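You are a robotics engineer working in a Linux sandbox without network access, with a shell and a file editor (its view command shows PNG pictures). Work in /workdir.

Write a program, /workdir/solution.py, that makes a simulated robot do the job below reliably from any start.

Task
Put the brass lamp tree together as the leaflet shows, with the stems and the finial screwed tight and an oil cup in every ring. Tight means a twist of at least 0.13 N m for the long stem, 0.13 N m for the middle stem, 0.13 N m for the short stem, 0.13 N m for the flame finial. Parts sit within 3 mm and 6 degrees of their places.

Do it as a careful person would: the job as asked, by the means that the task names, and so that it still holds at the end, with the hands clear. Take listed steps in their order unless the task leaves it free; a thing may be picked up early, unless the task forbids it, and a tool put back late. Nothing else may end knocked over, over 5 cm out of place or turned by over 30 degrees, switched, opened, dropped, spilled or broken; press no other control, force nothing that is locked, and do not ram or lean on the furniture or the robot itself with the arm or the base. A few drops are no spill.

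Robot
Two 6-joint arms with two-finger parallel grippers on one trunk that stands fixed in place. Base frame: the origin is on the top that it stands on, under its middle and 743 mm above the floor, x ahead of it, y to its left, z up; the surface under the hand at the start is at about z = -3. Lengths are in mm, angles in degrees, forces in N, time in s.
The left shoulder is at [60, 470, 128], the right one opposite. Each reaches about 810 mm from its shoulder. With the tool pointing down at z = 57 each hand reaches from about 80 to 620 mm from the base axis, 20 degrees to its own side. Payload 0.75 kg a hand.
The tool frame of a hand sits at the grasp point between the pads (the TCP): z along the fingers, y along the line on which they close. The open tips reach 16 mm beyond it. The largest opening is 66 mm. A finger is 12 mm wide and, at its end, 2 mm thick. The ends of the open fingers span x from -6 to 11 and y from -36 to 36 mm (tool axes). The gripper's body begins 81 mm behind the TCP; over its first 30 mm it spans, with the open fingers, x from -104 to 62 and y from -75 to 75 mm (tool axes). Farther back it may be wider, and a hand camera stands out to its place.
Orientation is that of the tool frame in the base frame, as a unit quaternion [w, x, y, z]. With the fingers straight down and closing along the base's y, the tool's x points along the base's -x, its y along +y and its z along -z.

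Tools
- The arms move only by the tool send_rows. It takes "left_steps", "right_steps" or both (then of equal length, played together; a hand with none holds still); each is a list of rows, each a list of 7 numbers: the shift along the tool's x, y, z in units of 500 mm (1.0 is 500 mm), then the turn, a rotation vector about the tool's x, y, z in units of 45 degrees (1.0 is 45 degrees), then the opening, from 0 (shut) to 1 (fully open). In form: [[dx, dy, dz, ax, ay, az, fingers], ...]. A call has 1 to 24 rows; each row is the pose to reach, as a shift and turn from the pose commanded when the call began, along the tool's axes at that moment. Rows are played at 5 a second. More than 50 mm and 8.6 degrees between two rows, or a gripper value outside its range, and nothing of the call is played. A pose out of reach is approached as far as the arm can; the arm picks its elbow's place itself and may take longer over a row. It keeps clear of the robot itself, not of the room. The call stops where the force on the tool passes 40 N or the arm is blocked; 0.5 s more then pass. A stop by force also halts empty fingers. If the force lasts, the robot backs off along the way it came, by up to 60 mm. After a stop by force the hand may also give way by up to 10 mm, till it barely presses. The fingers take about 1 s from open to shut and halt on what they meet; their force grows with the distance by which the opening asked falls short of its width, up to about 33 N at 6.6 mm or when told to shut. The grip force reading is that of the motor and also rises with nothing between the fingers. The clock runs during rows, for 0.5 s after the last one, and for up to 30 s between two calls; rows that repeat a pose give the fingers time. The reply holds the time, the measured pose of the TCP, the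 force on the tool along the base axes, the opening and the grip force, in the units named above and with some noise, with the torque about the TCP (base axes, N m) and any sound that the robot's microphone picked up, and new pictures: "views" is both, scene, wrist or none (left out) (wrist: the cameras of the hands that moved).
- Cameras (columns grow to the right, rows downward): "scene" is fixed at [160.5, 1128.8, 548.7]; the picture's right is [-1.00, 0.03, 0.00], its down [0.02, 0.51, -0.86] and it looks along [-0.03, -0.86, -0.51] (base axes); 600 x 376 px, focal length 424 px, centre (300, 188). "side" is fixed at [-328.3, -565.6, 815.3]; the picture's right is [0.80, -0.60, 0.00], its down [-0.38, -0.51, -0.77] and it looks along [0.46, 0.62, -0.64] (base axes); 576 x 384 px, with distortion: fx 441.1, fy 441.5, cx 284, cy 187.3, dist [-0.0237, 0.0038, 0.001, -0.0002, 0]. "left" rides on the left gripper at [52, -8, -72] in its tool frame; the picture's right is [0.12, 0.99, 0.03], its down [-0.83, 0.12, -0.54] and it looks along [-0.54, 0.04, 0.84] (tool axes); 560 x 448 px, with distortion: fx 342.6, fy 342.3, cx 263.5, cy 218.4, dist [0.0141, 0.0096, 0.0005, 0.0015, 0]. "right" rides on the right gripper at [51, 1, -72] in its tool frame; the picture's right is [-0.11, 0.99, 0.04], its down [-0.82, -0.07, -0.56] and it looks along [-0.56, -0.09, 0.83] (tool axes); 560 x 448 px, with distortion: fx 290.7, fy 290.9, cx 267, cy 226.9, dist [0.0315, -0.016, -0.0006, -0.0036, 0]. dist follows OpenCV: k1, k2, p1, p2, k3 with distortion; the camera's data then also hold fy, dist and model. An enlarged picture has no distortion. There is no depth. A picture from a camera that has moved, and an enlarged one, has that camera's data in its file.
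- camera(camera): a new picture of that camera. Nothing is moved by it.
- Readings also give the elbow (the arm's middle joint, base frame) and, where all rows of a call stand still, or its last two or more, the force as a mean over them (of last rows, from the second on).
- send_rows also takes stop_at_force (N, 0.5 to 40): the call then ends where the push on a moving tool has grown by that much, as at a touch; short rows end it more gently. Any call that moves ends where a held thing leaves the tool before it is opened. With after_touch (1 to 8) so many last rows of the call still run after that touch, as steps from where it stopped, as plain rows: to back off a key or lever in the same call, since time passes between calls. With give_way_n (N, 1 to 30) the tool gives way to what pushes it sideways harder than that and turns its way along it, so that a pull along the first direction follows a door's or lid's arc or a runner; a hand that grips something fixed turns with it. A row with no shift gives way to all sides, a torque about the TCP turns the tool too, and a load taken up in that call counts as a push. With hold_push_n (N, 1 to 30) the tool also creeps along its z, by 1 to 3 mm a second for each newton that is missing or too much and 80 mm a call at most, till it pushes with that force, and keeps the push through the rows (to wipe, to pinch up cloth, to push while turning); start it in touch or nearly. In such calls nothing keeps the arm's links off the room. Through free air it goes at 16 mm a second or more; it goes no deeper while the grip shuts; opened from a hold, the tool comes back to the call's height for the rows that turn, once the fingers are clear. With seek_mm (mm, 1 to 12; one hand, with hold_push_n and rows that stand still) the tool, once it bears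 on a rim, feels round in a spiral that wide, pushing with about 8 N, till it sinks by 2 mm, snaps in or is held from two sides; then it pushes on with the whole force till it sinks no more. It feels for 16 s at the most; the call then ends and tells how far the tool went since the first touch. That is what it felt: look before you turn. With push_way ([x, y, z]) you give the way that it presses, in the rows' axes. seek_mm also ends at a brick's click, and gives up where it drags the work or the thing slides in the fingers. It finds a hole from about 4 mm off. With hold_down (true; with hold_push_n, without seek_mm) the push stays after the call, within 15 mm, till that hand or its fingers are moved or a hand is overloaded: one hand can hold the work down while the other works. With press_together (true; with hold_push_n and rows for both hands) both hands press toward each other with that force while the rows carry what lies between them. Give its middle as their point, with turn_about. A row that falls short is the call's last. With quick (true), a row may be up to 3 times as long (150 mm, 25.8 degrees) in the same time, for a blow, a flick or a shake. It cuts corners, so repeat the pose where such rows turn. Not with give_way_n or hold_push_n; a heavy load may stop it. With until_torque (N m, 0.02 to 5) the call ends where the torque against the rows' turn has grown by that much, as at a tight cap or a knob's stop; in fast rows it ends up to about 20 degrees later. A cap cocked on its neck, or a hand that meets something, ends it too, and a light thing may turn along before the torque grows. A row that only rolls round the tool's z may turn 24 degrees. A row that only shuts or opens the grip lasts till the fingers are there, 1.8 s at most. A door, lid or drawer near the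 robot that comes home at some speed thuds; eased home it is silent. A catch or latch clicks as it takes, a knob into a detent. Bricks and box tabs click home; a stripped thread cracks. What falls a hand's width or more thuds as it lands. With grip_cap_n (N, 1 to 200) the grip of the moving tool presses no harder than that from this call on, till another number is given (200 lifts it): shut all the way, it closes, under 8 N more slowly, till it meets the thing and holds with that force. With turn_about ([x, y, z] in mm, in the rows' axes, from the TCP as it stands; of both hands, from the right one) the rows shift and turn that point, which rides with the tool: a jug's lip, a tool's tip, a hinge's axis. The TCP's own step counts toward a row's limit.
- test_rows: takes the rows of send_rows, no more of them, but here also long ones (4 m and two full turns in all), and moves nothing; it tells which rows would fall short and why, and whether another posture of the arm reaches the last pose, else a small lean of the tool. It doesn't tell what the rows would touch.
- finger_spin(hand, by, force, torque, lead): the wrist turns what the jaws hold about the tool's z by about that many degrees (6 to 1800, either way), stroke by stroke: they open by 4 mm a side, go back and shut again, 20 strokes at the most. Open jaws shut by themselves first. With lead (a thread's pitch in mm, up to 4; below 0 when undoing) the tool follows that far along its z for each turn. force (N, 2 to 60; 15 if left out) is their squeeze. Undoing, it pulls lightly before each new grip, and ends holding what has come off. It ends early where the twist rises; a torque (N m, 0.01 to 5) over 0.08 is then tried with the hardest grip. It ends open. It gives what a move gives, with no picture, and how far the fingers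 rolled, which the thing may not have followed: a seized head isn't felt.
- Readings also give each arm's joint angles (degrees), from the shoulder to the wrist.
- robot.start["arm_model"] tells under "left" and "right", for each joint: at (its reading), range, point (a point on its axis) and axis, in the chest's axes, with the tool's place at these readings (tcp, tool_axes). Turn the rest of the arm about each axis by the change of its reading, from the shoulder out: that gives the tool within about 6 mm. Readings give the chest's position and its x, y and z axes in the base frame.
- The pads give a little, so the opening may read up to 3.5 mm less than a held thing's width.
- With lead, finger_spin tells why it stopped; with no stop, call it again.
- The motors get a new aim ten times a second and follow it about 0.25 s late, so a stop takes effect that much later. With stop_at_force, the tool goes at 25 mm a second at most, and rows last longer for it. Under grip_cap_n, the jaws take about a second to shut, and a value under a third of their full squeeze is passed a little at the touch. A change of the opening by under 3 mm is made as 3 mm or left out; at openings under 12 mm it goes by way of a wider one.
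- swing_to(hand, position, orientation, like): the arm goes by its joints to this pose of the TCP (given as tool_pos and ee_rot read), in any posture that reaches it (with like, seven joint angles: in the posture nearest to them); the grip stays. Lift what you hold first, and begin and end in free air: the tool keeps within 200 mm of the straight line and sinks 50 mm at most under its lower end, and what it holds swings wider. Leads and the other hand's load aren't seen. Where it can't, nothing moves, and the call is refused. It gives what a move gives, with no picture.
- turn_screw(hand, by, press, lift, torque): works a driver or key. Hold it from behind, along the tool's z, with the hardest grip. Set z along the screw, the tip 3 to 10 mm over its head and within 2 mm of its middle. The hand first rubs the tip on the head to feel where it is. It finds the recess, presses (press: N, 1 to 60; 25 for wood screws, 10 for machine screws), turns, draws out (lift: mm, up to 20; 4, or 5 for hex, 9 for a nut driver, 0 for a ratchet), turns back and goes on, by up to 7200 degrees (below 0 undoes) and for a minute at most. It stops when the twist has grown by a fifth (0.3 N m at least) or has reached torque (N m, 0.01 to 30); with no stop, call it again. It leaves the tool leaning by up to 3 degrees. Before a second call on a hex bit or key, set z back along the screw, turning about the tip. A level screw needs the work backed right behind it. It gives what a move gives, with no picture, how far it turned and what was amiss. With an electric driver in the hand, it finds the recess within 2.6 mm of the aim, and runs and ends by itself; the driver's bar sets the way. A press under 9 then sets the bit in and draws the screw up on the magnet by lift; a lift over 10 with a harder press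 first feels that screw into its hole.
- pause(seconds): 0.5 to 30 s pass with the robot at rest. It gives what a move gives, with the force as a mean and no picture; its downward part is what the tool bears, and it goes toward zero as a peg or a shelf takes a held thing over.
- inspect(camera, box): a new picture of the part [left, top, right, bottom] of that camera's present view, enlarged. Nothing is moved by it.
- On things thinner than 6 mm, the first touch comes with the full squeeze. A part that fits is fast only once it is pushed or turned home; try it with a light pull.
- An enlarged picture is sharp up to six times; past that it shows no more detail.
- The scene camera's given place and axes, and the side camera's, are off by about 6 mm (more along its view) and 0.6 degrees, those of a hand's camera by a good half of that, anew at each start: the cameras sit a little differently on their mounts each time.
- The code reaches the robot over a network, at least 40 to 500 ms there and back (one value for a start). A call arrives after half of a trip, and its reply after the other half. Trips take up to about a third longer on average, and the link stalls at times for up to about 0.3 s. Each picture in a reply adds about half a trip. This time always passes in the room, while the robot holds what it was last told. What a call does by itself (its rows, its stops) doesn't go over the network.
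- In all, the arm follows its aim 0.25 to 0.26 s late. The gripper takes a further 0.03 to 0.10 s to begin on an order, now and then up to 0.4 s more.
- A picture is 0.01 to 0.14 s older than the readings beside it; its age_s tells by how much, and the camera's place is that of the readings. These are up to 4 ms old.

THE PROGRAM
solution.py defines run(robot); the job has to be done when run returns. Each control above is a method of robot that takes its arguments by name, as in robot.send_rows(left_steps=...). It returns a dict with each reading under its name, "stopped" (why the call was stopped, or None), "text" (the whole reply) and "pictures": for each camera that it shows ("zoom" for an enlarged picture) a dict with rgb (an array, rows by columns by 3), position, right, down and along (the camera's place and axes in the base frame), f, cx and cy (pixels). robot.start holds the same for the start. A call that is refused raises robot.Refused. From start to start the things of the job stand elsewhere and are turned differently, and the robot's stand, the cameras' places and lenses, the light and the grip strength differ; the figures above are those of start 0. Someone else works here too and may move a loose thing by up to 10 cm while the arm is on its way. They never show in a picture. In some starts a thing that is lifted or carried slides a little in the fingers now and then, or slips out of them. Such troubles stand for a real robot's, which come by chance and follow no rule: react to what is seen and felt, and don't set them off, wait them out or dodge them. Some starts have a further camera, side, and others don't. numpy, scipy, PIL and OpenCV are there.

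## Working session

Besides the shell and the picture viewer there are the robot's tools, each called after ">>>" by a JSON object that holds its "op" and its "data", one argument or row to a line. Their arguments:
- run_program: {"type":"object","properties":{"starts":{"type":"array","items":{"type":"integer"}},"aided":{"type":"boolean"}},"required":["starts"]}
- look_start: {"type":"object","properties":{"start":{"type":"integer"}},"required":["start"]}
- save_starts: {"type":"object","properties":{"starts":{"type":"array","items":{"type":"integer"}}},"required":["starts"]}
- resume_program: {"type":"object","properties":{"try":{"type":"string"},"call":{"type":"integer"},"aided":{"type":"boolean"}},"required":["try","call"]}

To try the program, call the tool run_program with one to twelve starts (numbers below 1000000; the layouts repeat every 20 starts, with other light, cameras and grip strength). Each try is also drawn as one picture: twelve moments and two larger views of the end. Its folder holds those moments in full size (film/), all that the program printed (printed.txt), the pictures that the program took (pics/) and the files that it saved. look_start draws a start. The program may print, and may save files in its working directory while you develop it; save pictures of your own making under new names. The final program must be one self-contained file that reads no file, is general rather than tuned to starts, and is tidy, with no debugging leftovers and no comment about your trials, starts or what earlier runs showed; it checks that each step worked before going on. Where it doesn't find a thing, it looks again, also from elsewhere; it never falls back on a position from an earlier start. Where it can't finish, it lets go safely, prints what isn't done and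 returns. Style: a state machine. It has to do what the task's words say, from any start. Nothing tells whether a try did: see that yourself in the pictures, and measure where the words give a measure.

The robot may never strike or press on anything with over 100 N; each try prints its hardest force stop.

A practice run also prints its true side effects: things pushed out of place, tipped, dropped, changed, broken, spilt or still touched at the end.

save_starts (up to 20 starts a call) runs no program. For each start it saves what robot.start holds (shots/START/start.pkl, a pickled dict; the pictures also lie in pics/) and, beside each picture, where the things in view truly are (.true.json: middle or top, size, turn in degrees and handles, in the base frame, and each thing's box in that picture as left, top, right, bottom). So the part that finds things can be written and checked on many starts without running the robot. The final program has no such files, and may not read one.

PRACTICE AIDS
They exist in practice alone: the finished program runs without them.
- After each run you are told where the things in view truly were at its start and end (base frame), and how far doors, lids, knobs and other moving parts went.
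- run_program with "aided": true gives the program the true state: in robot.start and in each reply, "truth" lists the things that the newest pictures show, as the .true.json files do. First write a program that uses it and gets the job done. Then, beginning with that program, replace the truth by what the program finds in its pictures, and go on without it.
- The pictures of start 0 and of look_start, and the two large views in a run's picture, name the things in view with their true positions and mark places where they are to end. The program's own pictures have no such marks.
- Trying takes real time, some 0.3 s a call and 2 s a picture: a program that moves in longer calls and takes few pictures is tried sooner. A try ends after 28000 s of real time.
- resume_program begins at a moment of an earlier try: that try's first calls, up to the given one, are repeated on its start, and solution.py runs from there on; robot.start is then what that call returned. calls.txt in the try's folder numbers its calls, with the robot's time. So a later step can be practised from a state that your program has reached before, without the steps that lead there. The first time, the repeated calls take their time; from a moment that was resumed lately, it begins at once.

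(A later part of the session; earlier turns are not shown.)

```bash
cd /workdir && cat src/a_geom.py src/b_parts.py src/e_arm.py
```

```text
import collections
import contextlib
import copy
import itertools

import cv2
import numpy as np
from scipy.sparse.csgraph import dijkstra
from scipy.spatial.transform import Rotation

# --------------------------------------------------------------------------------------
# Geometry: poses are 4 x 4 matrices, lengths in mm, angles in degrees
# --------------------------------------------------------------------------------------

UP = np.array([0.0, 0.0, 1.0])
norm = np.linalg.norm


def rot(vector):
    """Rotation matrix of a rotation vector."""
    return cv2.Rodrigues(np.radians(np.asarray(vector, float)))[0]


def rotvec(matrix):
    return Rotation.from_matrix(matrix[:3, :3]).as_rotvec(degrees=True)


def rx(angle):
    return rot([angle, 0, 0])


def ry(angle):
    return rot([0, angle, 0])


def rz(angle):
    return rot([0, 0, angle])


def pose(position=(0, 0, 0), rotation=None):
    result = np.eye(4)
    result[:3, 3] = position
    if rotation is not None:
        result[:3, :3] = rotation
    return result


def inverse(frame):
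    return pose(-frame[:3, :3].T @ frame[:3, 3], frame[:3, :3].T)


def apply(frame, points):
    return np.asarray(points, float) @ frame[:3, :3].T + frame[:3, 3]


def shifted(frame, shift):
    return pose(frame[:3, 3] + shift, frame[:3, :3])


def unit(vector):
    return np.asarray(vector, float) / max(norm(vector), 1e-9)


def wrap(angle, period=360.0):
    return (angle + period / 2) % period - period / 2


def heading(vector):
    return float(np.degrees(np.arctan2(vector[1], vector[0])))


def direction(angle):
    return rz(angle)[:, 0]


def angle_between(a, b):
    return float(np.degrees(np.arccos(np.clip(unit(a) @ unit(b), -1, 1))))


def slant(frame):
    """How far a frame's z is from straight up."""
    return angle_between(frame[:3, 2], UP)


def turn_onto(a, b):
    """The shortest rotation that takes direction a to direction b."""
    return rot(unit(np.cross(a, b)) * angle_between(a, b))


def circle(radius, z=0.0, centre=(0.0, 0.0), count=48):
    angles = np.linspace(0, 2 * np.pi, count, endpoint=False)
    return np.column_stack([centre[0] + radius * np.cos(angles),
                            centre[1] + radius * np.sin(angles), np.full(count, float(z))])


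def nudged(frame, change):
    """The frame shifted by change[:3] and turned about its own origin by change[3:]."""
    return pose(frame[:3, 3] + change[:3], rot(change[3:]) @ frame[:3, :3])


def spun(frame, step):
    """The frame at every step of a turn about its z."""
    return [frame @ pose(rotation=rz(angle)) for angle in range(0, 360, step)]


def stretched(frame, factor):
    return pose(frame[:3, 3] * factor, frame[:3, :3])


def placed(frame, pieces, scale=1.0):
    return [apply(frame, piece * scale) for piece in pieces]


# --------------------------------------------------------------------------------------
# The parts of the kit at their nominal size; each stands on z = 0 of its own frame
# --------------------------------------------------------------------------------------


def turned(profile, centre=(0.0, 0.0)):
    """Convex slices of the round body with this (radius, height) profile."""
    return [np.vstack([circle(*low, centre), circle(*high, centre)])
            for low, high in zip(profile, profile[1:]) if high[1] > low[1]]


class Part:
    """Convex pieces give the outline; rims are the sharp circles that show from above or from below."""

    def __init__(self, name, pieces, rims, seat, count=1, tilts=(0,), rings=(), lower_rims=()):
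        self.name, self.pieces, self.rims, self.lower_rims = name, pieces, rims, lower_rims
        self.seat = seat        # height of the face that carries the next part
        self.count = count
        self.tilts = tilts      # how it can rest on the table
        self.rings = rings      # middles of the rings of a cross
        self.points = np.vstack(pieces)
        self.height = self.points[:, 2].max()
        self.radius = norm(self.points[:, :2], axis=1).max()
        self.middle = UP * (14 if count > 1 else seat / 2)


def round_part(name, profile, rims, seat, **more):
    return Part(name, turned(profile), [circle(*rim) for rim in rims], seat, **more)


def cross_part(name, reach, ring, bore, hub=14.42, height=10.5):
    rings = [direction(90 * k) * reach for k in range(4)]
    pieces = turned([(hub, 0), (hub, height)])
    rims = [circle(hub, height), circle(4.5, height)]
    bar = np.array([(x, side * y, z) for x in (hub - 2, reach - ring + 2) for side in (-1, 1)
                    for y, z in ((2.4, 0.2), (3.8, 1.6), (3.8, 9), (2.4, 10.4))])
    for k, middle in enumerate(rings):
        pieces += turned([(ring, 0), (ring, height)], middle) + [bar @ rz(90 * k).T]
        rims += [circle(ring, height, middle), circle(bore, height, middle)]
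    return Part(name, pieces, rims, height, rings=rings)


def cup_part(name, spigot, shoulder, radius, waist, height):
    profile = [(spigot, 0), (spigot, 7.2), (shoulder, 7.2), (radius, waist), (radius, height)]
    return round_part(name, profile, [(radius, height), (radius - 1.54, height)], 7.2, count=4,
                      tilts=(0, heading([radius - spigot, waist]), 180),
                      lower_rims=[circle(spigot), circle(shoulder, 7.2)])


def studded_part(name, profile, top, rims=(), **more):
    seat = profile[-1][1]
    stud = [(4.1, seat), (4.1, top - 1.3), (2.8, top)]
    return round_part(name, profile + stud, [profile[-1], *rims], seat, **more)


FOOT = studded_part("foot", [(69.7, 0), (69.7, 6.8), (58, 9), (35, 20), (19.9, 32), (19.9, 35.3)], 75.6,
                    [(69.7, 6.8)])
DISH = round_part("drip dish", [(45.8, 0), (58.45, 14.6)],
                  [(58.45, 14.6), (57.05, 14.6), (11.45, 14.7), (4.55, 14.7)], 14.8)
COLLAR = round_part("collar", [(11.5, 0), (17.6, 3.4), (18.6, 7.6), (17.6, 11.4), (11.2, 14.8)],
                    [(4.55, 14.8)], 14.8)
CROWN = round_part("crown dish", [(16.2, 0), (28.85, 10.1)],
                   [(28.85, 10.1), (27.35, 10.1), (11.3, 10.2), (4.55, 10.2)], 10.4)
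LARGE_CROSS = cross_part("large cross", 84.3, 14.45, 10.83)
SMALL_CROSS = cross_part("small cross", 52.9, 12.37, 8.73)
LARGE_CUP = cup_part("large cup", 10.45, 14.6, 22.23, 15.4, 25)
SMALL_CUP = cup_part("small cup", 8.4, 12.5, 17.93, 15.2, 25.1)
LONG_STEM = studded_part("long stem", [(15.8, 0), (15.8, 9.6), (11.7, 14.8), (16.7, 34.1), (10.65, 59),
                                       (14.65, 63.5), (14.65, 67.5)], 89, tilts=(93.7, 0))
MIDDLE_STEM = studded_part("middle stem", [(14.7, 0), (14.7, 9.6), (10.6, 14.7), (15.4, 28.6), (9.55, 46.4),
                                           (13.6, 50.8), (13.6, 54.8)], 76.3, tilts=(94.7, 0))
SHORT_STEM = studded_part("short stem", [(13.75, 0), (13.75, 9.6), (9.7, 14.5), (13.3, 20.9), (13.35, 23.8),
                                         (8.8, 31.8), (12.55, 35.9), (12.55, 40)], 61.6, tilts=(96.8, 0))
FINIAL = round_part("finial", [(10.55, 0), (10.55, 9.5), (7.45, 14.7), (12.3, 23), (12.2, 26.1), (4.5, 40.5),
                               (1, 49.5)], [], 49.5, tilts=(85.6, 0, 115))
# The parts in the order in which the leaflet puts them together.
KIT = [FOOT, DISH, COLLAR, LONG_STEM, LARGE_CROSS, LARGE_CUP, MIDDLE_STEM, SMALL_CROSS, SMALL_CUP,
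       SHORT_STEM, CROWN, FINIAL]
CUPS = (LARGE_CUP, SMALL_CUP)
TIERS = {LARGE_CROSS: LARGE_CUP, SMALL_CROSS: SMALL_CUP}

PAD = np.array([3.5, 0.0, 11.0])     # the middle of the pads in the tool's frame
ON_AXIS = PAD * UP

# Where the pads take each part: the height on it, its width there, and how far the tool may lean.
Grip = collections.namedtuple("Grip", "height width lean pad", defaults=[PAD])
GRIPS = {FOOT: Grip(44, 8, 10), DISH: Grip(9.5, 23, 40), COLLAR: Grip(7.6, 35.5, 50), CROWN: Grip(8.5, 22.6, 30),
         LARGE_CROSS: Grip(6.5, 29, 20), SMALL_CROSS: Grip(6.5, 29, 20),
         LARGE_CUP: Grip(20, 44.5, 50), SMALL_CUP: Grip(20, 36, 50),
         LONG_STEM: Grip(34, 33.4, 50), MIDDLE_STEM: Grip(28.6, 31, 50), SHORT_STEM: Grip(22.5, 27, 50),
         FINIAL: Grip(23.7, 25, 50)}
# The same for screwing, with the part on the axis of the wrist.
SCREWED = {LONG_STEM: Grip(61, 29.3, 0, ON_AXIS), MIDDLE_STEM: Grip(48, 27.2, 0, ON_AXIS),
           SHORT_STEM: Grip(34, 25, 0, ON_AXIS), FINIAL: Grip(9.5, 22, 0, ON_AXIS)}


def fingers(opening):
    """The two fingers as convex pieces in the tool's frame."""
    sections = ((15.8, (-1.4, 8.5), (-0.2, 1.5)), (-45, (-23, 21.2), (5.8, 27)))
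    corners = np.array([(x, opening / 2 + y, z) for z, xs, ys in sections for x in xs for y in ys])
    return [corners * [1, side, 1] for side in (-1, 1)]


def hand_balls(opening, camera):
    """Balls (x, y, z, radius) that fill the hand, in the tool's frame."""
    finger = [(3.5, 1, 9, 4), (2, 3, 0, 7), (1, 6, -11, 9), (-7, 10, -25, 11), (8, 10, -25, 11),
              (-13, 15, -45, 14), (12, 15, -45, 14), (-16, 14, -68, 17), (18, 14, -68, 17)]
    body = [(0, y, -90, 22) for y in (-60, -30, 0, 30, 60)] + [
        (*camera, 19), (30, 0, -92, 18), (0, 0, -125, 40), (0, 0, -160, 38), (0, 0, -200, 44),
        (-50, 0, -131, 22), (-80, 0, -123, 31), (-100, 0, -119, 31)]
    return np.array([(x, side * (y + opening / 2), z, r) for x, y, z, r in finger for side in (-1, 1)] + body)


# --------------------------------------------------------------------------------------
# Moving an arm whose joints sag and stick
# --------------------------------------------------------------------------------------

OPEN = 66.0
WRIST, SHOULDER_AND_WRIST = [3, 4], [1, 3, 4]
SAG = np.array([0, 0.6, 0.54, 5.7, 2.3, 0])             # degrees for each unit of load
FRICTION = np.array([0.27, 0.12, 0.1, 0.04, 0.04, 0.3])  # degrees that a moving joint trails
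LOAD_FRICTION = np.array([0, 0.32, 0.28, 0, 0, 0])
EASY = LIMITS + [[3, 3, 26, 3, 115, 6], [-3, -3, -6, -3, -3, -6]]    # the joint ranges that are used


class Trouble(Exception):
    """A step did not go as it should."""


Load = collections.namedtuple("Load", "part frame")


class Arm(Linkage):
    """q is where the joints are, aim is where the present command is meant to hold them."""

    def __init__(self, robot, side):
        super().__init__(side, robot.start)
        self.robot = robot
        self.way = np.zeros(6)
        self.opening = OPEN
        self.load = None
        self.take(robot.start)
        self.goal = self.q
        self.shunned = []   # postures that have led to trouble

    def take(self, reply):
        self.q = self.aim = self.read_joints(reply)
        self.width = reply[self.side + "_grip_width"]
        self.twist = -self.read_tool(reply)[:3, 2] @ reply[self.side + "_wrist_torque"]

    def here(self):
        return self.tool(self.q)

    def solve(self, tool, slack=0.0):
        """Joint angles that truly put the tool there, or None where it is out of easy reach."""
        for angles in self.postures(tool)[:1]:
            q = self.unbent(angles)
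            if np.all(q > EASY[0] - slack) and np.all(q < EASY[1] + slack):
                return q
        return None

    def reach(self, tool):
        """The same, but at the edge of its reach the arm may lean the tool a little."""
        for lean, side in itertools.product((0, 1, 2, 4, 7, 11, 16), range(0, 360, 45)):
            q = self.solve(nudged(tool, np.append(np.zeros(3), lean * direction(side))), slack=2.5)
            if q is not None:
                return q
        raise Trouble(f"the {self.side} arm cannot reach that far")

    def command(self, q):
        """The pose to ask for so that the joints come to rest at q."""
        loads = self.loads(q)
        return self.links(q - SAG * loads + (FRICTION + LOAD_FRICTION * np.abs(loads)) * self.way)[6]

    def send(self, poses):
        """Play tool poses that are given relative to the present command."""
        rows = [[*(p[:3, 3] / 500), *(rotvec(p) / 45), self.opening / OPEN] for p in poses]
        reply = self.robot.send_rows(**{self.side + "_steps": np.array(rows).tolist()})
        self.take(reply)
        if reply["stopped"]:
            raise Trouble(f"the {self.side} arm was stopped: {reply['stopped']}")

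    def follow(self, path, pace=36.0, pressing=False):
        """Go through these joint angles at so many mm a row."""
        poses, last, self.goal = [self.command(self.aim)], self.aim, path[-1]
        for q in path:
            self.way = np.sign(np.round(q - last, 2))
            poses += [self.command(p) for p in np.linspace(last, q, 2 + int(np.abs(q - last).max() / 2))]
            last = q
        steps = [inverse(a) @ b for a, b in zip(poses, poses[1:])]
        run = np.cumsum([0] + [max(norm(s[:3, 3]) / pace, norm(rotvec(s)) / 8, 1e-6) for s in steps])
        base, stages = poses[0], np.linspace(0, run[-1], 2 + int(run[-1] / 20))
        for begin, end in zip(stages, stages[1:]):
            rows = np.arange(int(end - begin) + 3)
            speeds = np.minimum(np.minimum(rows, rows[::-1]) + 1, 3)
            marks = np.interp(begin + (end - begin) * np.cumsum(speeds) / speeds.sum(), run, range(len(run)))
            stops = [poses[k] @ pose(share * steps[k][:3, 3], rot(share * rotvec(steps[k])))
                     for k, share in ((int(m), m % 1) for m in marks * (1 - 1e-9))]
            self.send([inverse(base) @ stop for stop in stops + stops[-1:]])
            base = stops[-1]
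        if pressing:
            self.aim = last
        elif norm((self.tool(last) - self.here())[:3, 3]) > 30:
            raise Trouble(f"the {self.side} arm did not get where it was sent")

    def line(self, goal, pace=20.0, pressing=False):
        """Take the tool straight to this pose."""
        start = self.tool(self.aim)
        change = np.concatenate([goal[:3, 3] - start[:3, 3], rotvec(goal[:3, :3] @ start[:3, :3].T)])
        count = 1 + int(norm(change) / 15)
        path = [self.solve(nudged(start, change * k / count)) for k in range(1, count)]
        self.follow([q for q in path if q is not None] + [self.reach(goal)], pace, pressing)

    def nudge(self, point, shift, joints):
        """The change of these joints alone that shifts a point of the tool; the others stay stuck."""
        frames = self.links(self.bent(self.aim))
        origins, axes = self.pivots(frames)
        slopes = np.radians(np.cross(axes, apply(frames[6], point) - origins))
        change = np.zeros(6)
        change[joints] = np.linalg.lstsq(slopes[joints].T, shift, rcond=None)[0]
        change[5] = -change @ axes @ axes[5]
        return change

    def settle(self, goal, point, across=0.5, along=1.5):
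        """Creep until this point of the tool is where the goal has it. The wrist does the fine part."""
        for attempt in range(7):
            here = self.here()
            error = apply(goal, point) - apply(here, point)
            if attempt < 3 and (abs(error @ here[:3, 2]) > along or norm(error) > 5):
                self.line(goal, 6)
            elif norm(error @ here[:3, :2]) > across:
                self.follow([self.q + self.nudge(point, error, WRIST)])
            else:
                break

    def press(self, point, depth):
        """Lower a point of the tool slowly, against whatever it meets."""
        self.follow([self.aim + self.nudge(point, -depth * UP, SHOULDER_AND_WRIST)], 2, pressing=True)

    def roll(self, turn, step):
        """Roll the wrist by this angle, by at most the step in each row."""
        aim, calls = self.aim, 1 + int(abs(turn) / 170)
        angles = np.linspace(0, turn / calls, 2 + int(abs(turn) / calls / step))[1:]
        for _ in range(calls):
            self.send([pose(rotation=rz(angle)) for angle in angles])
        self.aim = np.append(aim[:5], self.q[5])

    def grip(self, opening):
        aim, self.opening = self.aim, min(opening, OPEN)
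        self.send([np.eye(4)] * 3)
        self.aim = aim

    def balls(self, q, opening, load_balls):
        """Balls that fill the arm from the elbow on, with what it carries."""
        frames = self.links(q + self.errors[:6])
        hand = np.vstack([hand_balls(opening, self.mount[:3, 3]), load_balls])
        hand[:, :3] = apply(frames[6], hand[:, :3])
        forearm = np.linspace(frames[2, :3, 3], frames[3, :3, 3], 7, endpoint=False)
        return np.vstack([hand, np.column_stack([forearm, np.full(7, 46)])])

    def picture(self, box=None):
        """A view from the hand's camera, enlarged to the box if one is given, the fingers masked."""
        if box is None:
            view = self.lens = View(self.robot.camera(camera=self.side)["pictures"][self.side], self.balance)
            if self.mount_quality < 0.9 and self.width > 60 and not self.load:
                self.check_mount(view)
        else:
            reply = self.robot.inspect(camera=self.side, box=[int(v) for v in box])
            view = View(reply["pictures"]["zoom"], self.balance)
        view.q = self.nearest(view.given @ inverse(self.given_mount), self.q)
        view.hidden = view.paint(placed(inverse(self.eye()), fingers(self.width)), int(view.focal[0] / 150))
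        return view

    def camera(self, view):
        return self.tool(view.q) @ self.eye()
```

```bash
cd /workdir && cat src/f_world.py
```

```text
# --------------------------------------------------------------------------------------
# What is known of the table: the parts on it, the lamp so far, and what else is in the way
# --------------------------------------------------------------------------------------

CELL = 20.0
GROUND = np.stack(np.meshgrid(np.arange(-240, 801, CELL), np.arange(-1000, 1001, CELL), indexing="ij"), axis=2)
LEVELS = np.arange(0.0, 241, 40)    # ground not seen to be bare may be taken up to the last of these
WALL = 900.0                        # and beside or behind the table, up to this
OWN_GROUND = 170                    # nothing but the robot and the parts stands nearer than this
GOOD = 0.62                         # least score of a match that is believed
DRAG = 1.5                          # degrees by which tightening a part above it turns the small cross


def posts(pieces):
    """Upright cylinders (x, y, radius, bottom, top) round these convex pieces."""
    result = np.zeros((len(pieces), 5))
    for row, piece in zip(result, pieces):
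        low, high = piece.min(axis=0), piece.max(axis=0)
        row[:2] = (low + high)[:2] / 2
        row[2:] = norm(piece[:, :2] - row[:2], axis=1).max(), low[2], high[2]
    return result


def clearance(balls, cylinders):
    """The least gap between any ball and any cylinder, up to 40 mm."""
    x, y, radius, bottom, top = cylinders.T
    low, high = (balls[:, :3] - balls[:, 3:]).min(axis=0) - 40, (balls[:, :3] + balls[:, 3:]).max(axis=0) + 40
    near = (x + radius > low[0]) & (x - radius < high[0]) & (y + radius > low[1]) & (y - radius < high[1])
    x, y, radius, bottom, top = cylinders[near & (top > low[2])].T
    beside = np.hypot(balls[:, :1] - x, balls[:, 1:2] - y) - radius
    above = np.maximum(balls[:, 2:3] - top, bottom - balls[:, 2:3])
    gaps = np.where((beside > 0) & (above > 0), np.hypot(beside, above), np.maximum(beside, above))
    return float((gaps - balls[:, 3:]).min(initial=40))


def on_level(view, camera, pixels, height):
    """Where the rays of these pixels meet a level plane."""
    rays = view.rays(pixels) @ camera[:3, :3].T
    return camera[:3, 3] + rays * (height - camera[2, 3]) / np.minimum(rays[:, 2:], -0.05)


def pixels_of(mask, stride=1):
    return np.argwhere(mask[::stride, ::stride])[:, ::-1] * stride


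def best_of(scored, count):
    return sorted(scored, key=lambda entry: -entry[0])[:count]


class World(Calibration):
    def __init__(self, robot):
        self.arms = [Arm(robot, "left"), Arm(robot, "right")]
        super().__init__(self.arms)
        self.things = []
        self.lamp = []      # Loads: the parts that are in place, with their frames in the room
        self.doubts = []    # places of brass that has not been recognised
        self.site = None    # where the lamp is to stand
        self.overviews = []
        self.heights = np.full(GROUND.shape[:2], LEVELS[-1])

    def nearest_arm(self, point):
        return min(self.arms, key=lambda arm: norm(arm.shoulder[:2] - point[:2]))

    def pieces_of(self, loads):
        return [piece for part, frame in loads for piece in placed(frame, part.pieces, self.scale)]

    def known(self, but=None):
        """All the parts whose place is known."""
        return self.lamp + [Load(thing.part, self.frame_of(thing)) for thing in self.things if thing is not but]

    def drawn(self, view, camera, loads, margin=0):
        """Mask of the pixels that these parts cover."""
        return view.paint(placed(inverse(camera), self.pieces_of(loads)), int(margin))

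    def load_balls(self, load):
        if load is None:
            return np.zeros((0, 4))
        points = load.part.points * self.scale
        points = points[np.unique(np.rint(points / 14), axis=0, return_index=True)[1]]
        return np.column_stack([apply(load.frame, points), np.full(len(points), 2.0)])

    def table_top(self):
        """The cells within the outline of the table as far as it has been seen."""
        top, bare = np.zeros(self.heights.shape, np.uint8), pixels_of(self.heights == 0)
        return cv2.fillConvexPoly(top, cv2.convexHull(np.int32(bare)), 1) if len(bare) else top

    def elbow_room(self):
        """The cells that the arms may be over: before the robot, over the table and just beside it."""
        before = (GROUND[..., 0] < 630) & (np.abs(GROUND[..., 1]) < 650) & (GROUND[..., 0] > GROUND[0, 0, 0])
        return before | (cv2.dilate(self.table_top(), np.ones((1, 11), np.uint8)) > 0)

    def obstacles(self, arm, but=None):
        """Cylinders round everything that this arm must not touch."""
        heights = self.heights * (GROUND[..., 0] > OWN_GROUND)
        heights[~self.elbow_room()] = WALL
        steps = heights > cv2.erode(heights, np.ones((3, 3)))
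        ground = [(x, y, CELL / 2, -50, top) for (x, y), top in zip(GROUND[steps], heights[steps])]
        robot = [(0, 0, 47, -50, 55), (0, 0, 38, -50, 110), (-15, 0, 30, -50, 900), (0, 0, 2000, -50, self.table)]
        for each in self.arms:
            robot += [(*each.shoulder[:2], 76, -50, 160), (*each.shoulder[:2], 117, -50, 74)]
            robot += [(x, y, 45, -50, 40) for x, y, _ in circle(95, centre=each.shoulder, count=8)[1::2]]
            if arm and each is not arm:
                robot += [(x, y, r + 10, z - r, z + r)
                          for x, y, z, r in each.balls(each.q, each.width, self.load_balls(each.load))]
        return np.vstack([np.reshape(ground + robot, (-1, 5)), posts(self.pieces_of(self.known(but)))])

    def future_lamp(self, until=FINIAL):
        """Cylinders round the room that the lamp will take when it is this part's turn."""
        cylinders, height = [np.zeros((0, 5))], self.table
        for part in (part for part in KIT[:KIT.index(until)] if part not in CUPS):
            cylinders.append([(*self.site, (part.radius + 9) * self.scale, height - 3, height + 30)] if part.rings
                             else posts(self.pieces_of([(part, pose([*self.site, height]))])))
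            height += part.seat * self.scale
        return np.vstack(cylinders)

    def to_go(self):
        """The parts that are not on the lamp yet, in the leaflet's order."""
        return [part for part in KIT for _ in range(part.count - len(self.on_lamp(part)))]

    def on_lamp(self, *parts):
        return [load for load in self.lamp if load.part in parts]

    def take_off(self, load):
        self.lamp = [other for other in self.lamp if other is not load]

    def top(self):
        """The last part on the lamp's axis."""
        return [load for load in self.lamp if load.part not in CUPS][-1]

    def carrier(self, part):
        """What this part is to sit on."""
        return self.on_lamp(KIT[KIT.index(part) - 1])[0] if part in CUPS else self.top()

    def depth(self, part):
        """How far over its seat this part meets its ring or its stud."""
        if part in CUPS:
            return part.seat * self.scale
        tip = max(frame[2, 3] + each.height * self.scale for each, frame in self.lamp if each not in CUPS)
        return tip - self.top().frame[2, 3] - self.top().part.seat * self.scale

    def lamp_is_gone(self):
        """The trouble to raise then. A bare foot is looked for again like any loose part."""
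        if len(self.lamp) == 1:
            self.doubts.append(self.lamp.pop().frame[:3, 3])
        return Trouble("the lamp is not where it was")

    def shift_lamp(self, shift):
        self.site = self.site + shift[:2]
        for load in self.lamp:
            load.frame[:3, 3] += shift

    def tier(self, cross, angle=0.0):
        """A cross and its cups as they would be, turned about the lamp's axis."""
        turn = pose([*self.site, 0], rz(angle)) @ pose([*-self.site, 0])
        return [Load(part, turn @ frame) for part, frame in self.on_lamp(cross, TIERS[cross])]

    def turn_tier(self, cross, angle):
        for load, goal in zip(self.on_lamp(cross, TIERS[cross]), self.tier(cross, angle)):
            load.frame[:] = goal.frame

    def stagger_error(self):
        """The turn of the small cross that would bring its arms midway between those of the large one."""
        large, small = (heading(load.frame[:3, 0]) for load in self.on_lamp(*TIERS))
        return wrap(large + 45 - small, 90)

    def rough_heading(self, view, camera, cross):
        """The turn of a tier that explains the most of the brass in the view."""
        below = self.drawn(view, camera, self.on_lamp(*KIT[:KIT.index(cross)]))
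        votes = (view.brass * 1 - view.bare) * ~(view.hidden | below)
        return max(range(-45, 45, 3), key=lambda angle: votes[self.drawn(view, camera, self.tier(cross, angle))].sum())

    def seats(self, part):
        """The frames in which this part may go on the lamp."""
        carrier, frame = self.carrier(part)
        face = frame[:3, 3] + carrier.seat * self.scale * UP
        if part is SMALL_CROSS:
            large = self.on_lamp(LARGE_CROSS)[0].frame
            return spun(pose(face, rz(heading(large[:3, 0]) + 45 + 2 * DRAG)), 90)
        if part not in CUPS:
            return spun(pose(face), 20)
        filled = [load.frame[:3, 3] - face for load in self.on_lamp(part)]
        rings = [frame[:3, :3] @ ring * self.scale for ring in carrier.rings]
        rings = [ring for ring in rings if all(norm(ring - cup) > 30 for cup in filled)]
        if len(filled) == 1:    # the loose cross stays level with its cups opposite each other
            rings = [min(rings, key=lambda ring: ring @ filled[0])]
        return [each for ring in rings for each in spun(pose(face + ring - part.seat * self.scale * UP), 20)]

    def missing(self):
        """The parts whose place is not known. Of too many alike, the worst matches were something else."""
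        wanted, kept = self.to_go(), []
        for thing in sorted(self.things, key=lambda thing: -thing.score):
            if thing.score > 0 and thing.part in wanted:
                wanted.remove(thing.part)
                kept.append(thing)
        self.things = kept
        return wanted

    def map_ground(self):
        self.heights[:] = LEVELS[-1]
        for arm, view in self.overviews:
            self.carve(view, arm.camera(view))

    def carve(self, view, camera):
        """Whatever shows against the bare table, or lies under a known part, is free."""
        bare = ~grown(~view.bare & ~self.drawn(view, camera, self.known(), 7), 1)
        for level in LEVELS:
            points = apply(inverse(camera), np.insert(GROUND.reshape(-1, 2), 2, self.table + level, axis=1))
            pixels = view.project(points)
            free = view.shows(pixels) & (points[:, 2] > 50) & (norm(points, axis=1) < 2 * camera[2, 3])
            free[free] = bare[tuple(np.rint(pixels[free, ::-1]).astype(int).T)]
            self.heights[free.reshape(self.heights.shape) & (self.heights > level)] = level

    def guesses(self, view, camera, mask, part, tilt):
        """How a part that rests like this might make a patch of brass: likeness, thing, frame and resting frame."""
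        pixels = pixels_of(mask, 3)
        middle = apply(self.frame_of(Thing(part, tilt, [0, 0, 0])), part.middle)
        ground = on_level(view, camera, pixels, middle[2])
        spot, order = ground.mean(axis=0), 4 if part.rings else 2
        axis = np.angle((((ground - spot) @ [1, 1j, 0]) ** order).sum(), deg=True) / order
        for yaw in axis + np.arange(0, 360, 360 if tilt % 180 == 0 else 30 if part in CUPS else 180):
            thing = Thing(part, tilt, [*(spot - rz(yaw) @ middle)[:2], yaw])
            frame = self.to_camera(camera, self.frame_of(thing))
            drawn = pixels_of(view.paint(placed(frame, part.pieces)) & ~view.hidden, 3)
            if 0.6 < len(drawn) / len(pixels) < 1.7:
                seen, meant = (unit(view.rays(each.mean(axis=0))[0]) for each in (pixels, drawn))
                distance = norm(spot - camera[:3, 3]) / self.scale
                moved = shifted(frame, distance * (seen * np.sqrt(len(drawn) / len(pixels)) - meant))
                yield likeness(view, mask, part, moved, frame), thing, moved, frame

    def identify(self, view, camera, mask):
        """The part that explains a patch of brass best: score, thing and match."""
        guesses = [guess for part in dict.fromkeys(self.to_go()) for tilt in part.tilts
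                   for guess in best_of(self.guesses(view, camera, mask, part, tilt), 2)]
        results = [(0.0, None, None)]
        for _, thing, moved, frame in best_of(guesses, 9):
            match = fit(view, thing.part, moved, (30, 18, 12, 8, 3), (20, 20, 20, 5, 5, 5))
            results.append((match.quality * likeness(view, mask, thing.part, match.frame, frame), thing, match))
        return best_of(results, 1)[0]

    def enter(self, arm, view, thing, match):
        """Note a part that has been recognised, as a new one or as one seen before."""
        for known in self.things:
            if known.part is thing.part and norm((known.place - thing.place)[:2]) < 30:
                if known.perch is not None:
                    known.score = 0.0
                elif known.tilt == thing.tilt:
                    turn = 90 * round((known.place[2] - thing.place[2]) / 90) if thing.part.rings else 0
                    known.score = max(known.score, thing.score) + thing.score / 10
                    thing, match = known, match._replace(frame=match.frame @ pose(rotation=rz(turn)))
                    break
        else:
            self.things.append(thing)
        self.add(arm, view.q, thing, match)
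        self.adjust()

    def scan(self, arm, repeats=0, thorough=False):
        """Look closely at every patch of brass in view that is not known, and at so many that are."""
        view = arm.picture()
        for thing in self.things:
            drawn = self.drawn(view, arm.camera(view), [(thing.part, self.frame_of(thing))])
            if self.site is not None and (drawn & view.bare).sum() > 0.8 * drawn.sum() > 100:
                thing.score = 0.0
        view.hidden |= self.drawn(view, arm.camera(view), self.lamp, 2)
        for mask in view.blobs(120):
            camera, pixels = arm.camera(view), pixels_of(mask)
            strange = pixels_of(mask & view.brass & ~self.drawn(view, camera, self.known(), 4))
            known = len(strange) < min(0.2 * len(pixels), 400)
            spot = on_level(view, camera, (pixels if known else strange).mean(axis=0), self.table + 12)[0]
            size = np.sqrt(len(pixels)) * apply(inverse(camera), spot)[2] / view.focal[0]
            round_it = grown(mask, 8) & ~grown(mask, 3) & ~view.hidden
            if not 15 < size < 175 or (view.bare & round_it).sum() < (0.25 if thorough else 0.5) * round_it.sum():
                continue
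            whole = view.shows(pixels_of(grown(mask, 1) & ~mask)).mean() > (0.55 if self.lamp else 0.92)
            if whole and (repeats > 0 or not known) and angle_between(camera[:3, 3] - spot, UP) < 48:
                repeats -= known
                known |= self.examine(arm, view, pixels)
            if thorough and not known and angle_between(camera[:3, 3] - spot, UP) < 48:
                known = any(self.hunt(arm, part, spot) for part in dict.fromkeys(self.missing()))
            if not known:
                self.doubts.append(spot)
        self.overviews.append((arm, view))
        if sum(sighting.linkage is arm for sighting in self.sightings) > 1:
            self.carve(view, arm.camera(view))

    def examine(self, arm, view, pixels):
        """Enlarge a patch of brass and note what it is; tells whether it was recognised."""
        box = np.concatenate([pixels.min(axis=0) - 8, pixels.max(axis=0) + 9]).clip(0, np.tile(view.size, 2))
        close = arm.picture(box)
        close.hidden |= self.drawn(close, arm.camera(close), self.lamp, close.focal[0] / 120)
        middle = close.project(view.rays(pixels.mean(axis=0)))[0]
        masks = close.blobs(0.4 * len(pixels) * (close.focal[0] / view.focal[0]) ** 2)
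        for patch in sorted(masks, key=lambda mask: norm(pixels_of(mask, 3).mean(axis=0) - middle))[:1]:
            score, thing, match = self.identify(close, arm.camera(close), patch)
            if score > GOOD:
                thing.score = score
                self.enter(arm, close, thing, match)
                return True
        return False

    def close_up(self, arm, points, distance, covers):
        """An enlarged view of these points and of this distance round them, the covering parts masked."""
        points = apply(inverse(arm.here() @ arm.eye()), points)
        pixels, size = arm.lens.project(points), arm.lens.size
        margin = 3 + distance * arm.lens.focal[0] / max(points[:, 2].max(), 50)
        view = arm.picture([*(pixels.min(axis=0) - margin).clip(0, size - 24),
                            *(pixels.max(axis=0) + margin).clip(24, size)])
        view.hidden |= self.drawn(view, arm.camera(view), covers, view.focal[0] / 150)
        return view

    def match(self, arm, part, frame, distance, covers=(), focus=None):
        """Enlarge the place where a part or its focus should be, and fit it within this distance of there."""
        points = apply(frame, self.scale * (part.points if focus is None else focus))
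        view = self.close_up(arm, points, distance, covers)
        return view, fit(view, part, slide(view, part, self.to_camera(arm.camera(view), frame), distance))

    def hunt(self, arm, part, point):
        """Where brass lies on brass, try every way that a part may lie near a point, by its edges alone."""
        covers = [load for load in self.lamp if load.part is part or load.frame[2, 3] > point[2] - 5]
        covers += self.known()[len(self.lamp):]
        view = self.close_up(arm, [point], 35 + norm(part.points - part.middle, axis=1).max(), covers)
        camera, results = arm.camera(view), []
        for tilt in part.tilts if len(part.tilts) > 1 else (0, 22):
            yaws = range(0, 360, 360 if tilt % 180 == 0 else 45 if tilt < 45 else 15)
            for yaw, spin in itertools.product(yaws, range(0, 90, 15 if part.rings else 90)):
                frame = pose(point, rz(yaw) @ ry(tilt) @ rz(spin)) @ pose(-self.scale * part.middle)
                match = fit(view, part, slide(view, part, self.to_camera(camera, frame), 35),
                            (30, 18, 12, 8, 3), (10, 10, 20, 10, 10, 10))
                whole = view.paint(placed(match.frame, part.pieces))
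                shown = (whole & ~view.hidden & ~view.bare).sum() / (whole.sum() + 1)
                results.append((match.quality * np.sqrt(shown), match.frame))
        score, frame = best_of(results, 1)[0]
        if score > GOOD:
            self.things.append(thing_at(part, camera @ stretched(frame, self.scale), perched=True))
            self.things[-1].score = score / 2
        return score > GOOD

    def fused(self, arm, view, part, expected, match, spread):
        """The frame in the room that agrees best with a match and with what was expected."""
        camera = arm.camera(view)
        guess = self.to_camera(camera, expected)
        axes = np.kron(np.eye(2), camera[:3, :3])
        prior = axes.T @ np.diag(1 / np.square(spread, dtype=float)) @ axes
        information = trust(match)
        change = np.linalg.solve(information + prior, information @ mismatch(part, guess, match.frame))
        return camera @ stretched(nudged(guess, change), self.scale)


def likeness(view, mask, part, frame, resting):
    """How well a part in this frame covers the mask, at about the size it has on the table."""
    drawn = view.paint(placed(frame, part.pieces)) & ~view.hidden
    size = np.log(norm(frame[:3, 3]) / norm(resting[:3, 3]))
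    return (drawn & mask).sum() / (drawn | mask).sum() * np.exp(-(size / 0.22) ** 2)
```

```bash
cd /workdir && cat src/g_plan.py
```

```text
# --------------------------------------------------------------------------------------
# Choosing poses and ways for one arm
# --------------------------------------------------------------------------------------

DOWN = np.diag([-1.0, 1.0, -1.0])
BACK_OFF = pose([0, 0, -50])
NO_LOAD = np.zeros((0, 4))

STOP_COST, TOO_COSTLY = 20, 200

Choice = collections.namedtuple("Choice", "cost frame")
NO_CHOICE = Choice(np.inf, None)
# The grasp is the tool's pose in the part's frame; a final move ends on the lamp.
Move = collections.namedtuple("Move", "cost arm thing grip grasp target final", defaults=[None] * 6)
NO_MOVE = Move(TOO_COSTLY)


def cheapest(choices):
    return min(choices, key=lambda choice: choice.cost, default=NO_CHOICE)


def landing(target, grasp):
    """A part that is to lie on its side is rolled so that the tool comes from above."""
    return target @ pose(rotation=rz(-heading(grasp[:3, 2]))) if 15 < slant(target) < 165 else target


class Planner:
    def __init__(self, world, arm, obstacles=None):
        self.world, self.arm = world, arm
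        self.obstacles = world.obstacles(arm) if obstacles is None else obstacles
        self.load_balls = world.load_balls(arm.load)

    def gap(self, q):
        return clearance(self.arm.balls(q, self.arm.opening, self.load_balls), self.obstacles)

    def route(self, goal):
        """Joint angles to pass through on a clear way from where the arm is to the goal."""
        arm = self.arm
        nodes = [arm.q, goal]
        for q in (arm.q, goal):
            nodes += [arm.solve(shifted(arm.tool(q), rise * UP)) for rise in (45, 110)]
        for waist, radius, height in itertools.product((arm.q[0], goal[0], (arm.q[0] + goal[0]) / 2),
                                                       (190, 300, 410), (130, 220, 320)):
            via = arm.solve(pose(arm.shoulder * [1, 1, 0] + direction(waist) * radius + height * UP, rz(waist) @ DOWN))
            if via is not None:
                nodes += [np.append(via[:5], q[5]) for q in (arm.q, goal)]
        nodes = np.array([node for node in nodes if node is not None])
        gaps = np.array([self.gap(node) for node in nodes])
        reach = np.array([8, 7, 6, 3.5, 3.5, 2])
        costs = norm((nodes[:, None] - nodes) * reach, axis=2) + 40
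        wanted = np.append(np.minimum(gaps[:2] - 2, 20), np.full(len(nodes) - 2, 20))
        costs += 100 * np.add.outer(*[np.maximum(wanted - gaps, 0)] * 2)
        checked = set()
        while True:
            before = dijkstra(costs, indices=1, return_predecessors=True)[1]
            way = [0]
            while way[-1] != 1:
                way.append(before[way[-1]])
            fresh = set(zip(way, way[1:])) - checked
            if not fresh:
                return nodes[way[1:]]
            for a, b in fresh:
                length = norm((nodes[a] - nodes[b]) * reach)
                short = max(min(20, wanted[a] + 0.2 * length * share, wanted[b] + 0.2 * length * (1 - share))
                            - self.gap(nodes[a] + share * (nodes[b] - nodes[a]))
                            for share in np.linspace(0, 1, 3 + int(length / 30))[1:-1])
                costs[a, b] = costs[b, a] = costs[a, b] + 150 * max(short, 0)
            checked |= fresh

    def strain(self, q):
        """How awkward a posture is: near the end of a joint's range, a long way off, or trouble before."""
        ends = np.maximum([60 - q[2], 30 - q[4], q[4] - 118, abs(q[5]) - 160], 0) @ [0.5, 0.7, 0.7, 0.7]
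        troubles = sum(np.abs(q - shunned).max() < 12 for shunned in self.arm.shunned)
        return ends + 0.02 * np.abs(q - self.arm.q).sum() + 15 * troubles

    def viewpoint(self, point, distance, side, steepness):
        """A tool pose from which the camera sees the point beyond the fingertips, from about this side."""
        eye = self.arm.eye()
        sight = eye[:3, :3] @ unit([0, -0.32, 1])
        wanted, choices = rz(side) @ ry(90 - steepness) @ UP, []
        for yaw, lean in itertools.product(range(0, 360, 30), range(-40, 51, 15)):
            turn = rz(yaw) @ ry(lean) @ turn_onto(DOWN @ sight, -UP) @ DOWN
            tool = pose(point - turn @ (sight * distance + eye[:3, 3]), turn)
            q = self.arm.solve(tool)
            gap = 0 if q is None else self.gap(q)
            if gap > 15:
                choices.append(Choice(angle_between(-turn @ sight, wanted) + self.strain(q) - gap / 2, tool))
        return cheapest(choices)

    def past_load(self, tool, points):
        """The pose beside this one from which the camera sees most of the points past the part in the hand."""
        arm, view, back = self.arm, copy.copy(self.arm.lens), inverse(self.arm.eye())
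        view.hidden = view.paint(placed(back, fingers(arm.width) + self.world.pieces_of([arm.load])), 3)
        choices = [Choice(0, tool)]
        for distance, side in itertools.product((0, 15, 30, 45), range(0, 360, 45)):
            beside = shifted(tool, distance * direction(heading(tool[:3, 1]) + side))
            q = arm.solve(beside)
            if q is not None and self.gap(q) > 8:
                seen = view.shows(view.project(apply(back @ inverse(beside), points)), 12)
                choices.append(Choice(distance / 150 - seen.mean(), beside))
        return cheapest(choices).frame

    def station(self, tool, opening):
        """The cost of gripping or letting go in this pose, with room to back off and to lift."""
        postures = []
        for each in (shifted(tool, 45 * UP), tool @ BACK_OFF, tool):
            postures.append(self.arm.solve(each))
            if postures[-1] is None:
                return np.inf
        gap = min(clearance(self.arm.balls(q, opening, NO_LOAD)[2:], self.obstacles) for q in postures)
        outwards = tool[:3, 3] - [*self.world.site, tool[2, 3]]
        over_ring = 30 < norm(outwards) < 110 and tool[2, 3] > 100     # from outside, the camera sees the cross
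        return (max(self.strain(q) for q in postures) + 0.3 * max(0, 8 - gap) ** 2
                + 0.1 * over_ring * angle_between(outwards, tool[:3, 0]))

    def grasps(self, thing, grip):
        """Tool poses that take the thing, in groups that leave it lying alike in the hand."""
        frame = self.world.frame_of(thing)
        middle = apply(frame, grip.height * self.world.scale * UP)
        groups = [(thing.tilt, range(45, 405, 90 if thing.part.rings else 20))]
        if thing.tilt % 180:
            groups = [(-thing.tilt, (0, -16, 16)), (thing.tilt, (180, 164, 196))]
        leans = sorted(range(-grip.lean, grip.lean + 1, 5 if thing.tilt else 10), key=abs)
        for lean, (tilt, spins) in itertools.product(leans, groups):
            tools = []
            for spin in spins:
                turn = frame[:3, :3] @ rz(spin) @ ry(tilt + lean) @ DOWN
                lowest = self.world.table + 1.5 + np.abs(turn[2]) @ [5, grip.width / 2 + 8, 4.8]
                tool = pose([*middle[:2], max(middle[2], lowest)], turn) @ pose(-grip.pad)
                tools.append(Choice(60 * abs(turn[2, 1]), tool))
            yield tools

    def move(self, thing, grip, targets, limit=TOO_COSTLY):
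        """The cheapest way to take the thing to one of the targets, which are choices of its frame."""
        best, back = NO_MOVE._replace(cost=limit), inverse(self.world.frame_of(thing))
        tipping = abs(slant(back) - slant(targets[0].frame))
        for tools in self.grasps(thing, grip):
            grasp = back @ tools[0].frame
            lean = 180 - min(slant(tools[0].frame), slant(landing(targets[0].frame, grasp) @ grasp))
            extra = 0.3 * abs(lean - tipping / 2)
            if lean > 65 or extra + targets[0].cost + 8 > best.cost:
                continue
            take = cheapest(Choice(extra + cost + self.station(tool, grip.width + 16), back @ tool)
                            for cost, tool in tools)
            for target in targets:
                if take.cost + target.cost + 4 < best.cost:
                    frame = landing(target.frame, take.frame)
                    cost = take.cost + target.cost + self.station(frame @ take.frame, grip.width + 16)
                    best = cheapest([best, Move(cost, self.arm, thing, grip, take.frame, frame)])
        return best


def free_spots(world, thing, arms, count):
    """Places on the bare table with room round them that these arms reach, the best first."""
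    bare = cv2.dilate(world.heights, np.ones((3, 3))) == 0
    spots, inland = GROUND[bare], CELL * cv2.distanceTransform(world.table_top(), cv2.DIST_L2, 3)[bare]
    taken = world.obstacles(None, thing)
    taken = np.vstack([taken[(taken[:, 4] > world.table) & (taken[:, 3] < 100)], world.future_lamp()])
    room = (norm(spots[:, None] - taken[:, :2], axis=2) - taken[:, 2]).min(axis=1)
    costs = norm(spots - thing.place[:2], axis=1) / 20 - np.minimum(room, thing.part.radius + 60)
    costs -= np.minimum(inland, 200) / 10
    for arm in arms:
        costs += 0.4 * np.maximum(np.abs(norm(spots - arm.shoulder[:2], axis=1) - 400) - 110, 0)
    costs[room < 30] = np.inf
    for _ in range(count):
        if costs.min() < np.inf:
            yield spots[costs.argmin()]
            costs[norm(spots - spots[costs.argmin()], axis=1) < 45] = np.inf


def in_the_way(world, foot, site):
    """The things that the foot would push if it slid to the site."""
    track = np.array([(*xy, FOOT.radius * world.scale, -50, 50) for xy in np.linspace(foot.place[:2], site, 5)])
    return [thing for thing in world.things if thing is not foot and norm(thing.place[:2] - site) < 250
            and clearance(world.load_balls(Load(thing.part, world.frame_of(thing))), track[1:]) < 12]


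def best_site(world, foot):
    """The place near the foot where an arm can screw on the finial with the least to be cleared away."""
    arm = world.nearest_arm(foot.place)
    top = world.table + world.scale * sum(part.seat for part in KIT if part not in CUPS) + 25
    inwards, sites = heading(arm.shoulder[:2] - foot.place[:2]), []
    for turn in range(-40, 41, 10):
        for distance in range(0, 200, 10):
            site = foot.place[:2] + distance * direction(inwards + turn)[:2]
            if arm.solve(pose([*site, top], DOWN)) is not None:
                site = site + min(distance, 10) * direction(inwards + turn)[:2]
                sites.append((distance + 40 * len(in_the_way(world, foot, site)), *site))
                break
    return np.array(min(sites)[1:])


class Errand:
    """Finds how to get a thing to a target: at once, or by way of stops on the table."""

    def __init__(self, world, thing):
        self.world, self.thing = world, thing
        self.obstacles = world.obstacles(None, thing)
        self.planners = [Planner(world, arm, self.obstacles) for arm in world.arms]
        self.nearest, self.builder = world.nearest_arm(thing.place), world.nearest_arm(world.site)

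    def move(self, thing, targets, grip=None):
        best = NO_MOVE
        for planner in sorted(self.planners, key=lambda each: norm(each.arm.shoulder[:2] - thing.place[:2])):
            if targets:
                best = cheapest([best, planner.move(thing, grip or GRIPS[thing.part], targets, best.cost)])
        return best

    def stops(self, stand_ins, onward):
        """Frames to put the thing down in, each with the cost of going on from there."""
        world, choices = self.world, []
        beside = self.obstacles[self.obstacles[:, 4] > world.table]
        for stand_in in stand_ins:
            frame = world.frame_of(stand_in)
            if clearance(world.load_balls(Load(stand_in.part, frame)), beside) > 8:
                cost = STOP_COST + onward(stand_in)
                step = 360 if stand_in.tilt % 180 else 90 if stand_in.part.rings else 20
                choices += [Choice(cost, each) for each in spun(frame, step)]
        return sorted(choices, key=lambda choice: choice.cost)

    def uprights(self):
        part = self.thing.part
        return [Thing(part, 0, [*spot, yaw])
                for spot in free_spots(self.world, self.thing, [self.nearest, self.builder], 12)
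                for yaw in range(0, 90, 15 if part.rings else 90)]

    def turned_round(self, tilt):
        return [Thing(self.thing.part, tilt, [*spot, heading(self.nearest.shoulder[:2] - spot) + yaw])
                for spot in free_spots(self.world, self.thing, [self.nearest], 4) for yaw in (-50, 0, 50)]

    def towards(self, seats):
        """The first move on the way to one of these places on the lamp."""
        thing, grip = self.thing, SCREWED.get(self.thing.part)
        targets = [Choice(0, seat) for seat in seats]
        if thing.tilt > 120:    # a cup that is laid on its side tips towards its foot
            sides = self.stops(self.turned_round(95), lambda it: 0)
            away = self.stops(self.turned_round(180), lambda it: self.move(it, sides).cost)
            return cheapest([self.move(thing, sides), self.move(thing, away)])
        best = NO_MOVE if grip and thing.tilt else self.move(thing, targets, grip)._replace(final=True)
        if best.cost > STOP_COST + 20:
            stands = self.stops(self.uprights(), lambda it: self.move(it, targets, grip).cost)
            best = cheapest([best, self.move(thing, stands)])
            if stands and best.cost > stands[0].cost + STOP_COST + 20:
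                tilt = thing_at(thing.part, self.world.frame_of(thing)).tilt
                lies = self.turned_round(tilt if tilt < 100 else thing.part.tilts[0])
                lies = self.stops(lies, lambda it: self.move(it, stands).cost)
                best = cheapest([best, self.move(thing, lies)])
        return best

    def cost_later(self, thing):
        """What it will cost to shift the thing when the lamp has grown and its turn has come."""
        world = self.world
        obstacles, here = np.vstack([self.obstacles, world.future_lamp(thing.part)]), Choice(0, world.frame_of(thing))
        return min(Planner(world, arm, obstacles).move(thing, GRIPS[thing.part], [here]).cost for arm in world.arms)

    def aside(self):
        """A move that gets the thing out of the lamp's way."""
        stands = self.stops(self.uprights(), self.cost_later)
        lies = self.stops(self.turned_round(self.thing.tilt), lambda it: STOP_COST + self.cost_later(it))
        return cheapest([self.move(self.thing, stands), self.move(self.thing, lies)])

    def before_it_is_shut_in(self):
        """That move, if the growing lamp would make the thing hard to take where it is."""
        later = self.cost_later(self.thing)
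        move = self.aside() if later > STOP_COST + 25 else NO_MOVE
        return move if move.cost < later else NO_MOVE

    def resting_place(self, arm):
        """A frame on the table in which this arm can put down what it holds."""
        part, grasp = self.thing.part, inverse(arm.load.frame)
        planner, choices = self.planners[self.world.arms.index(arm)], []
        for spot, tilt, yaw in itertools.product(free_spots(self.world, self.thing, [arm], 6), part.tilts,
                                                 range(0, 360, 20)):
            frame = landing(self.world.frame_of(Thing(part, tilt, [*spot, yaw])), grasp)
            cost = planner.station(frame @ grasp, arm.width + 16) - slant(frame @ grasp) + 0.3 * tilt
            choices.append(Choice(cost, frame))
        return cheapest(choices).frame
```

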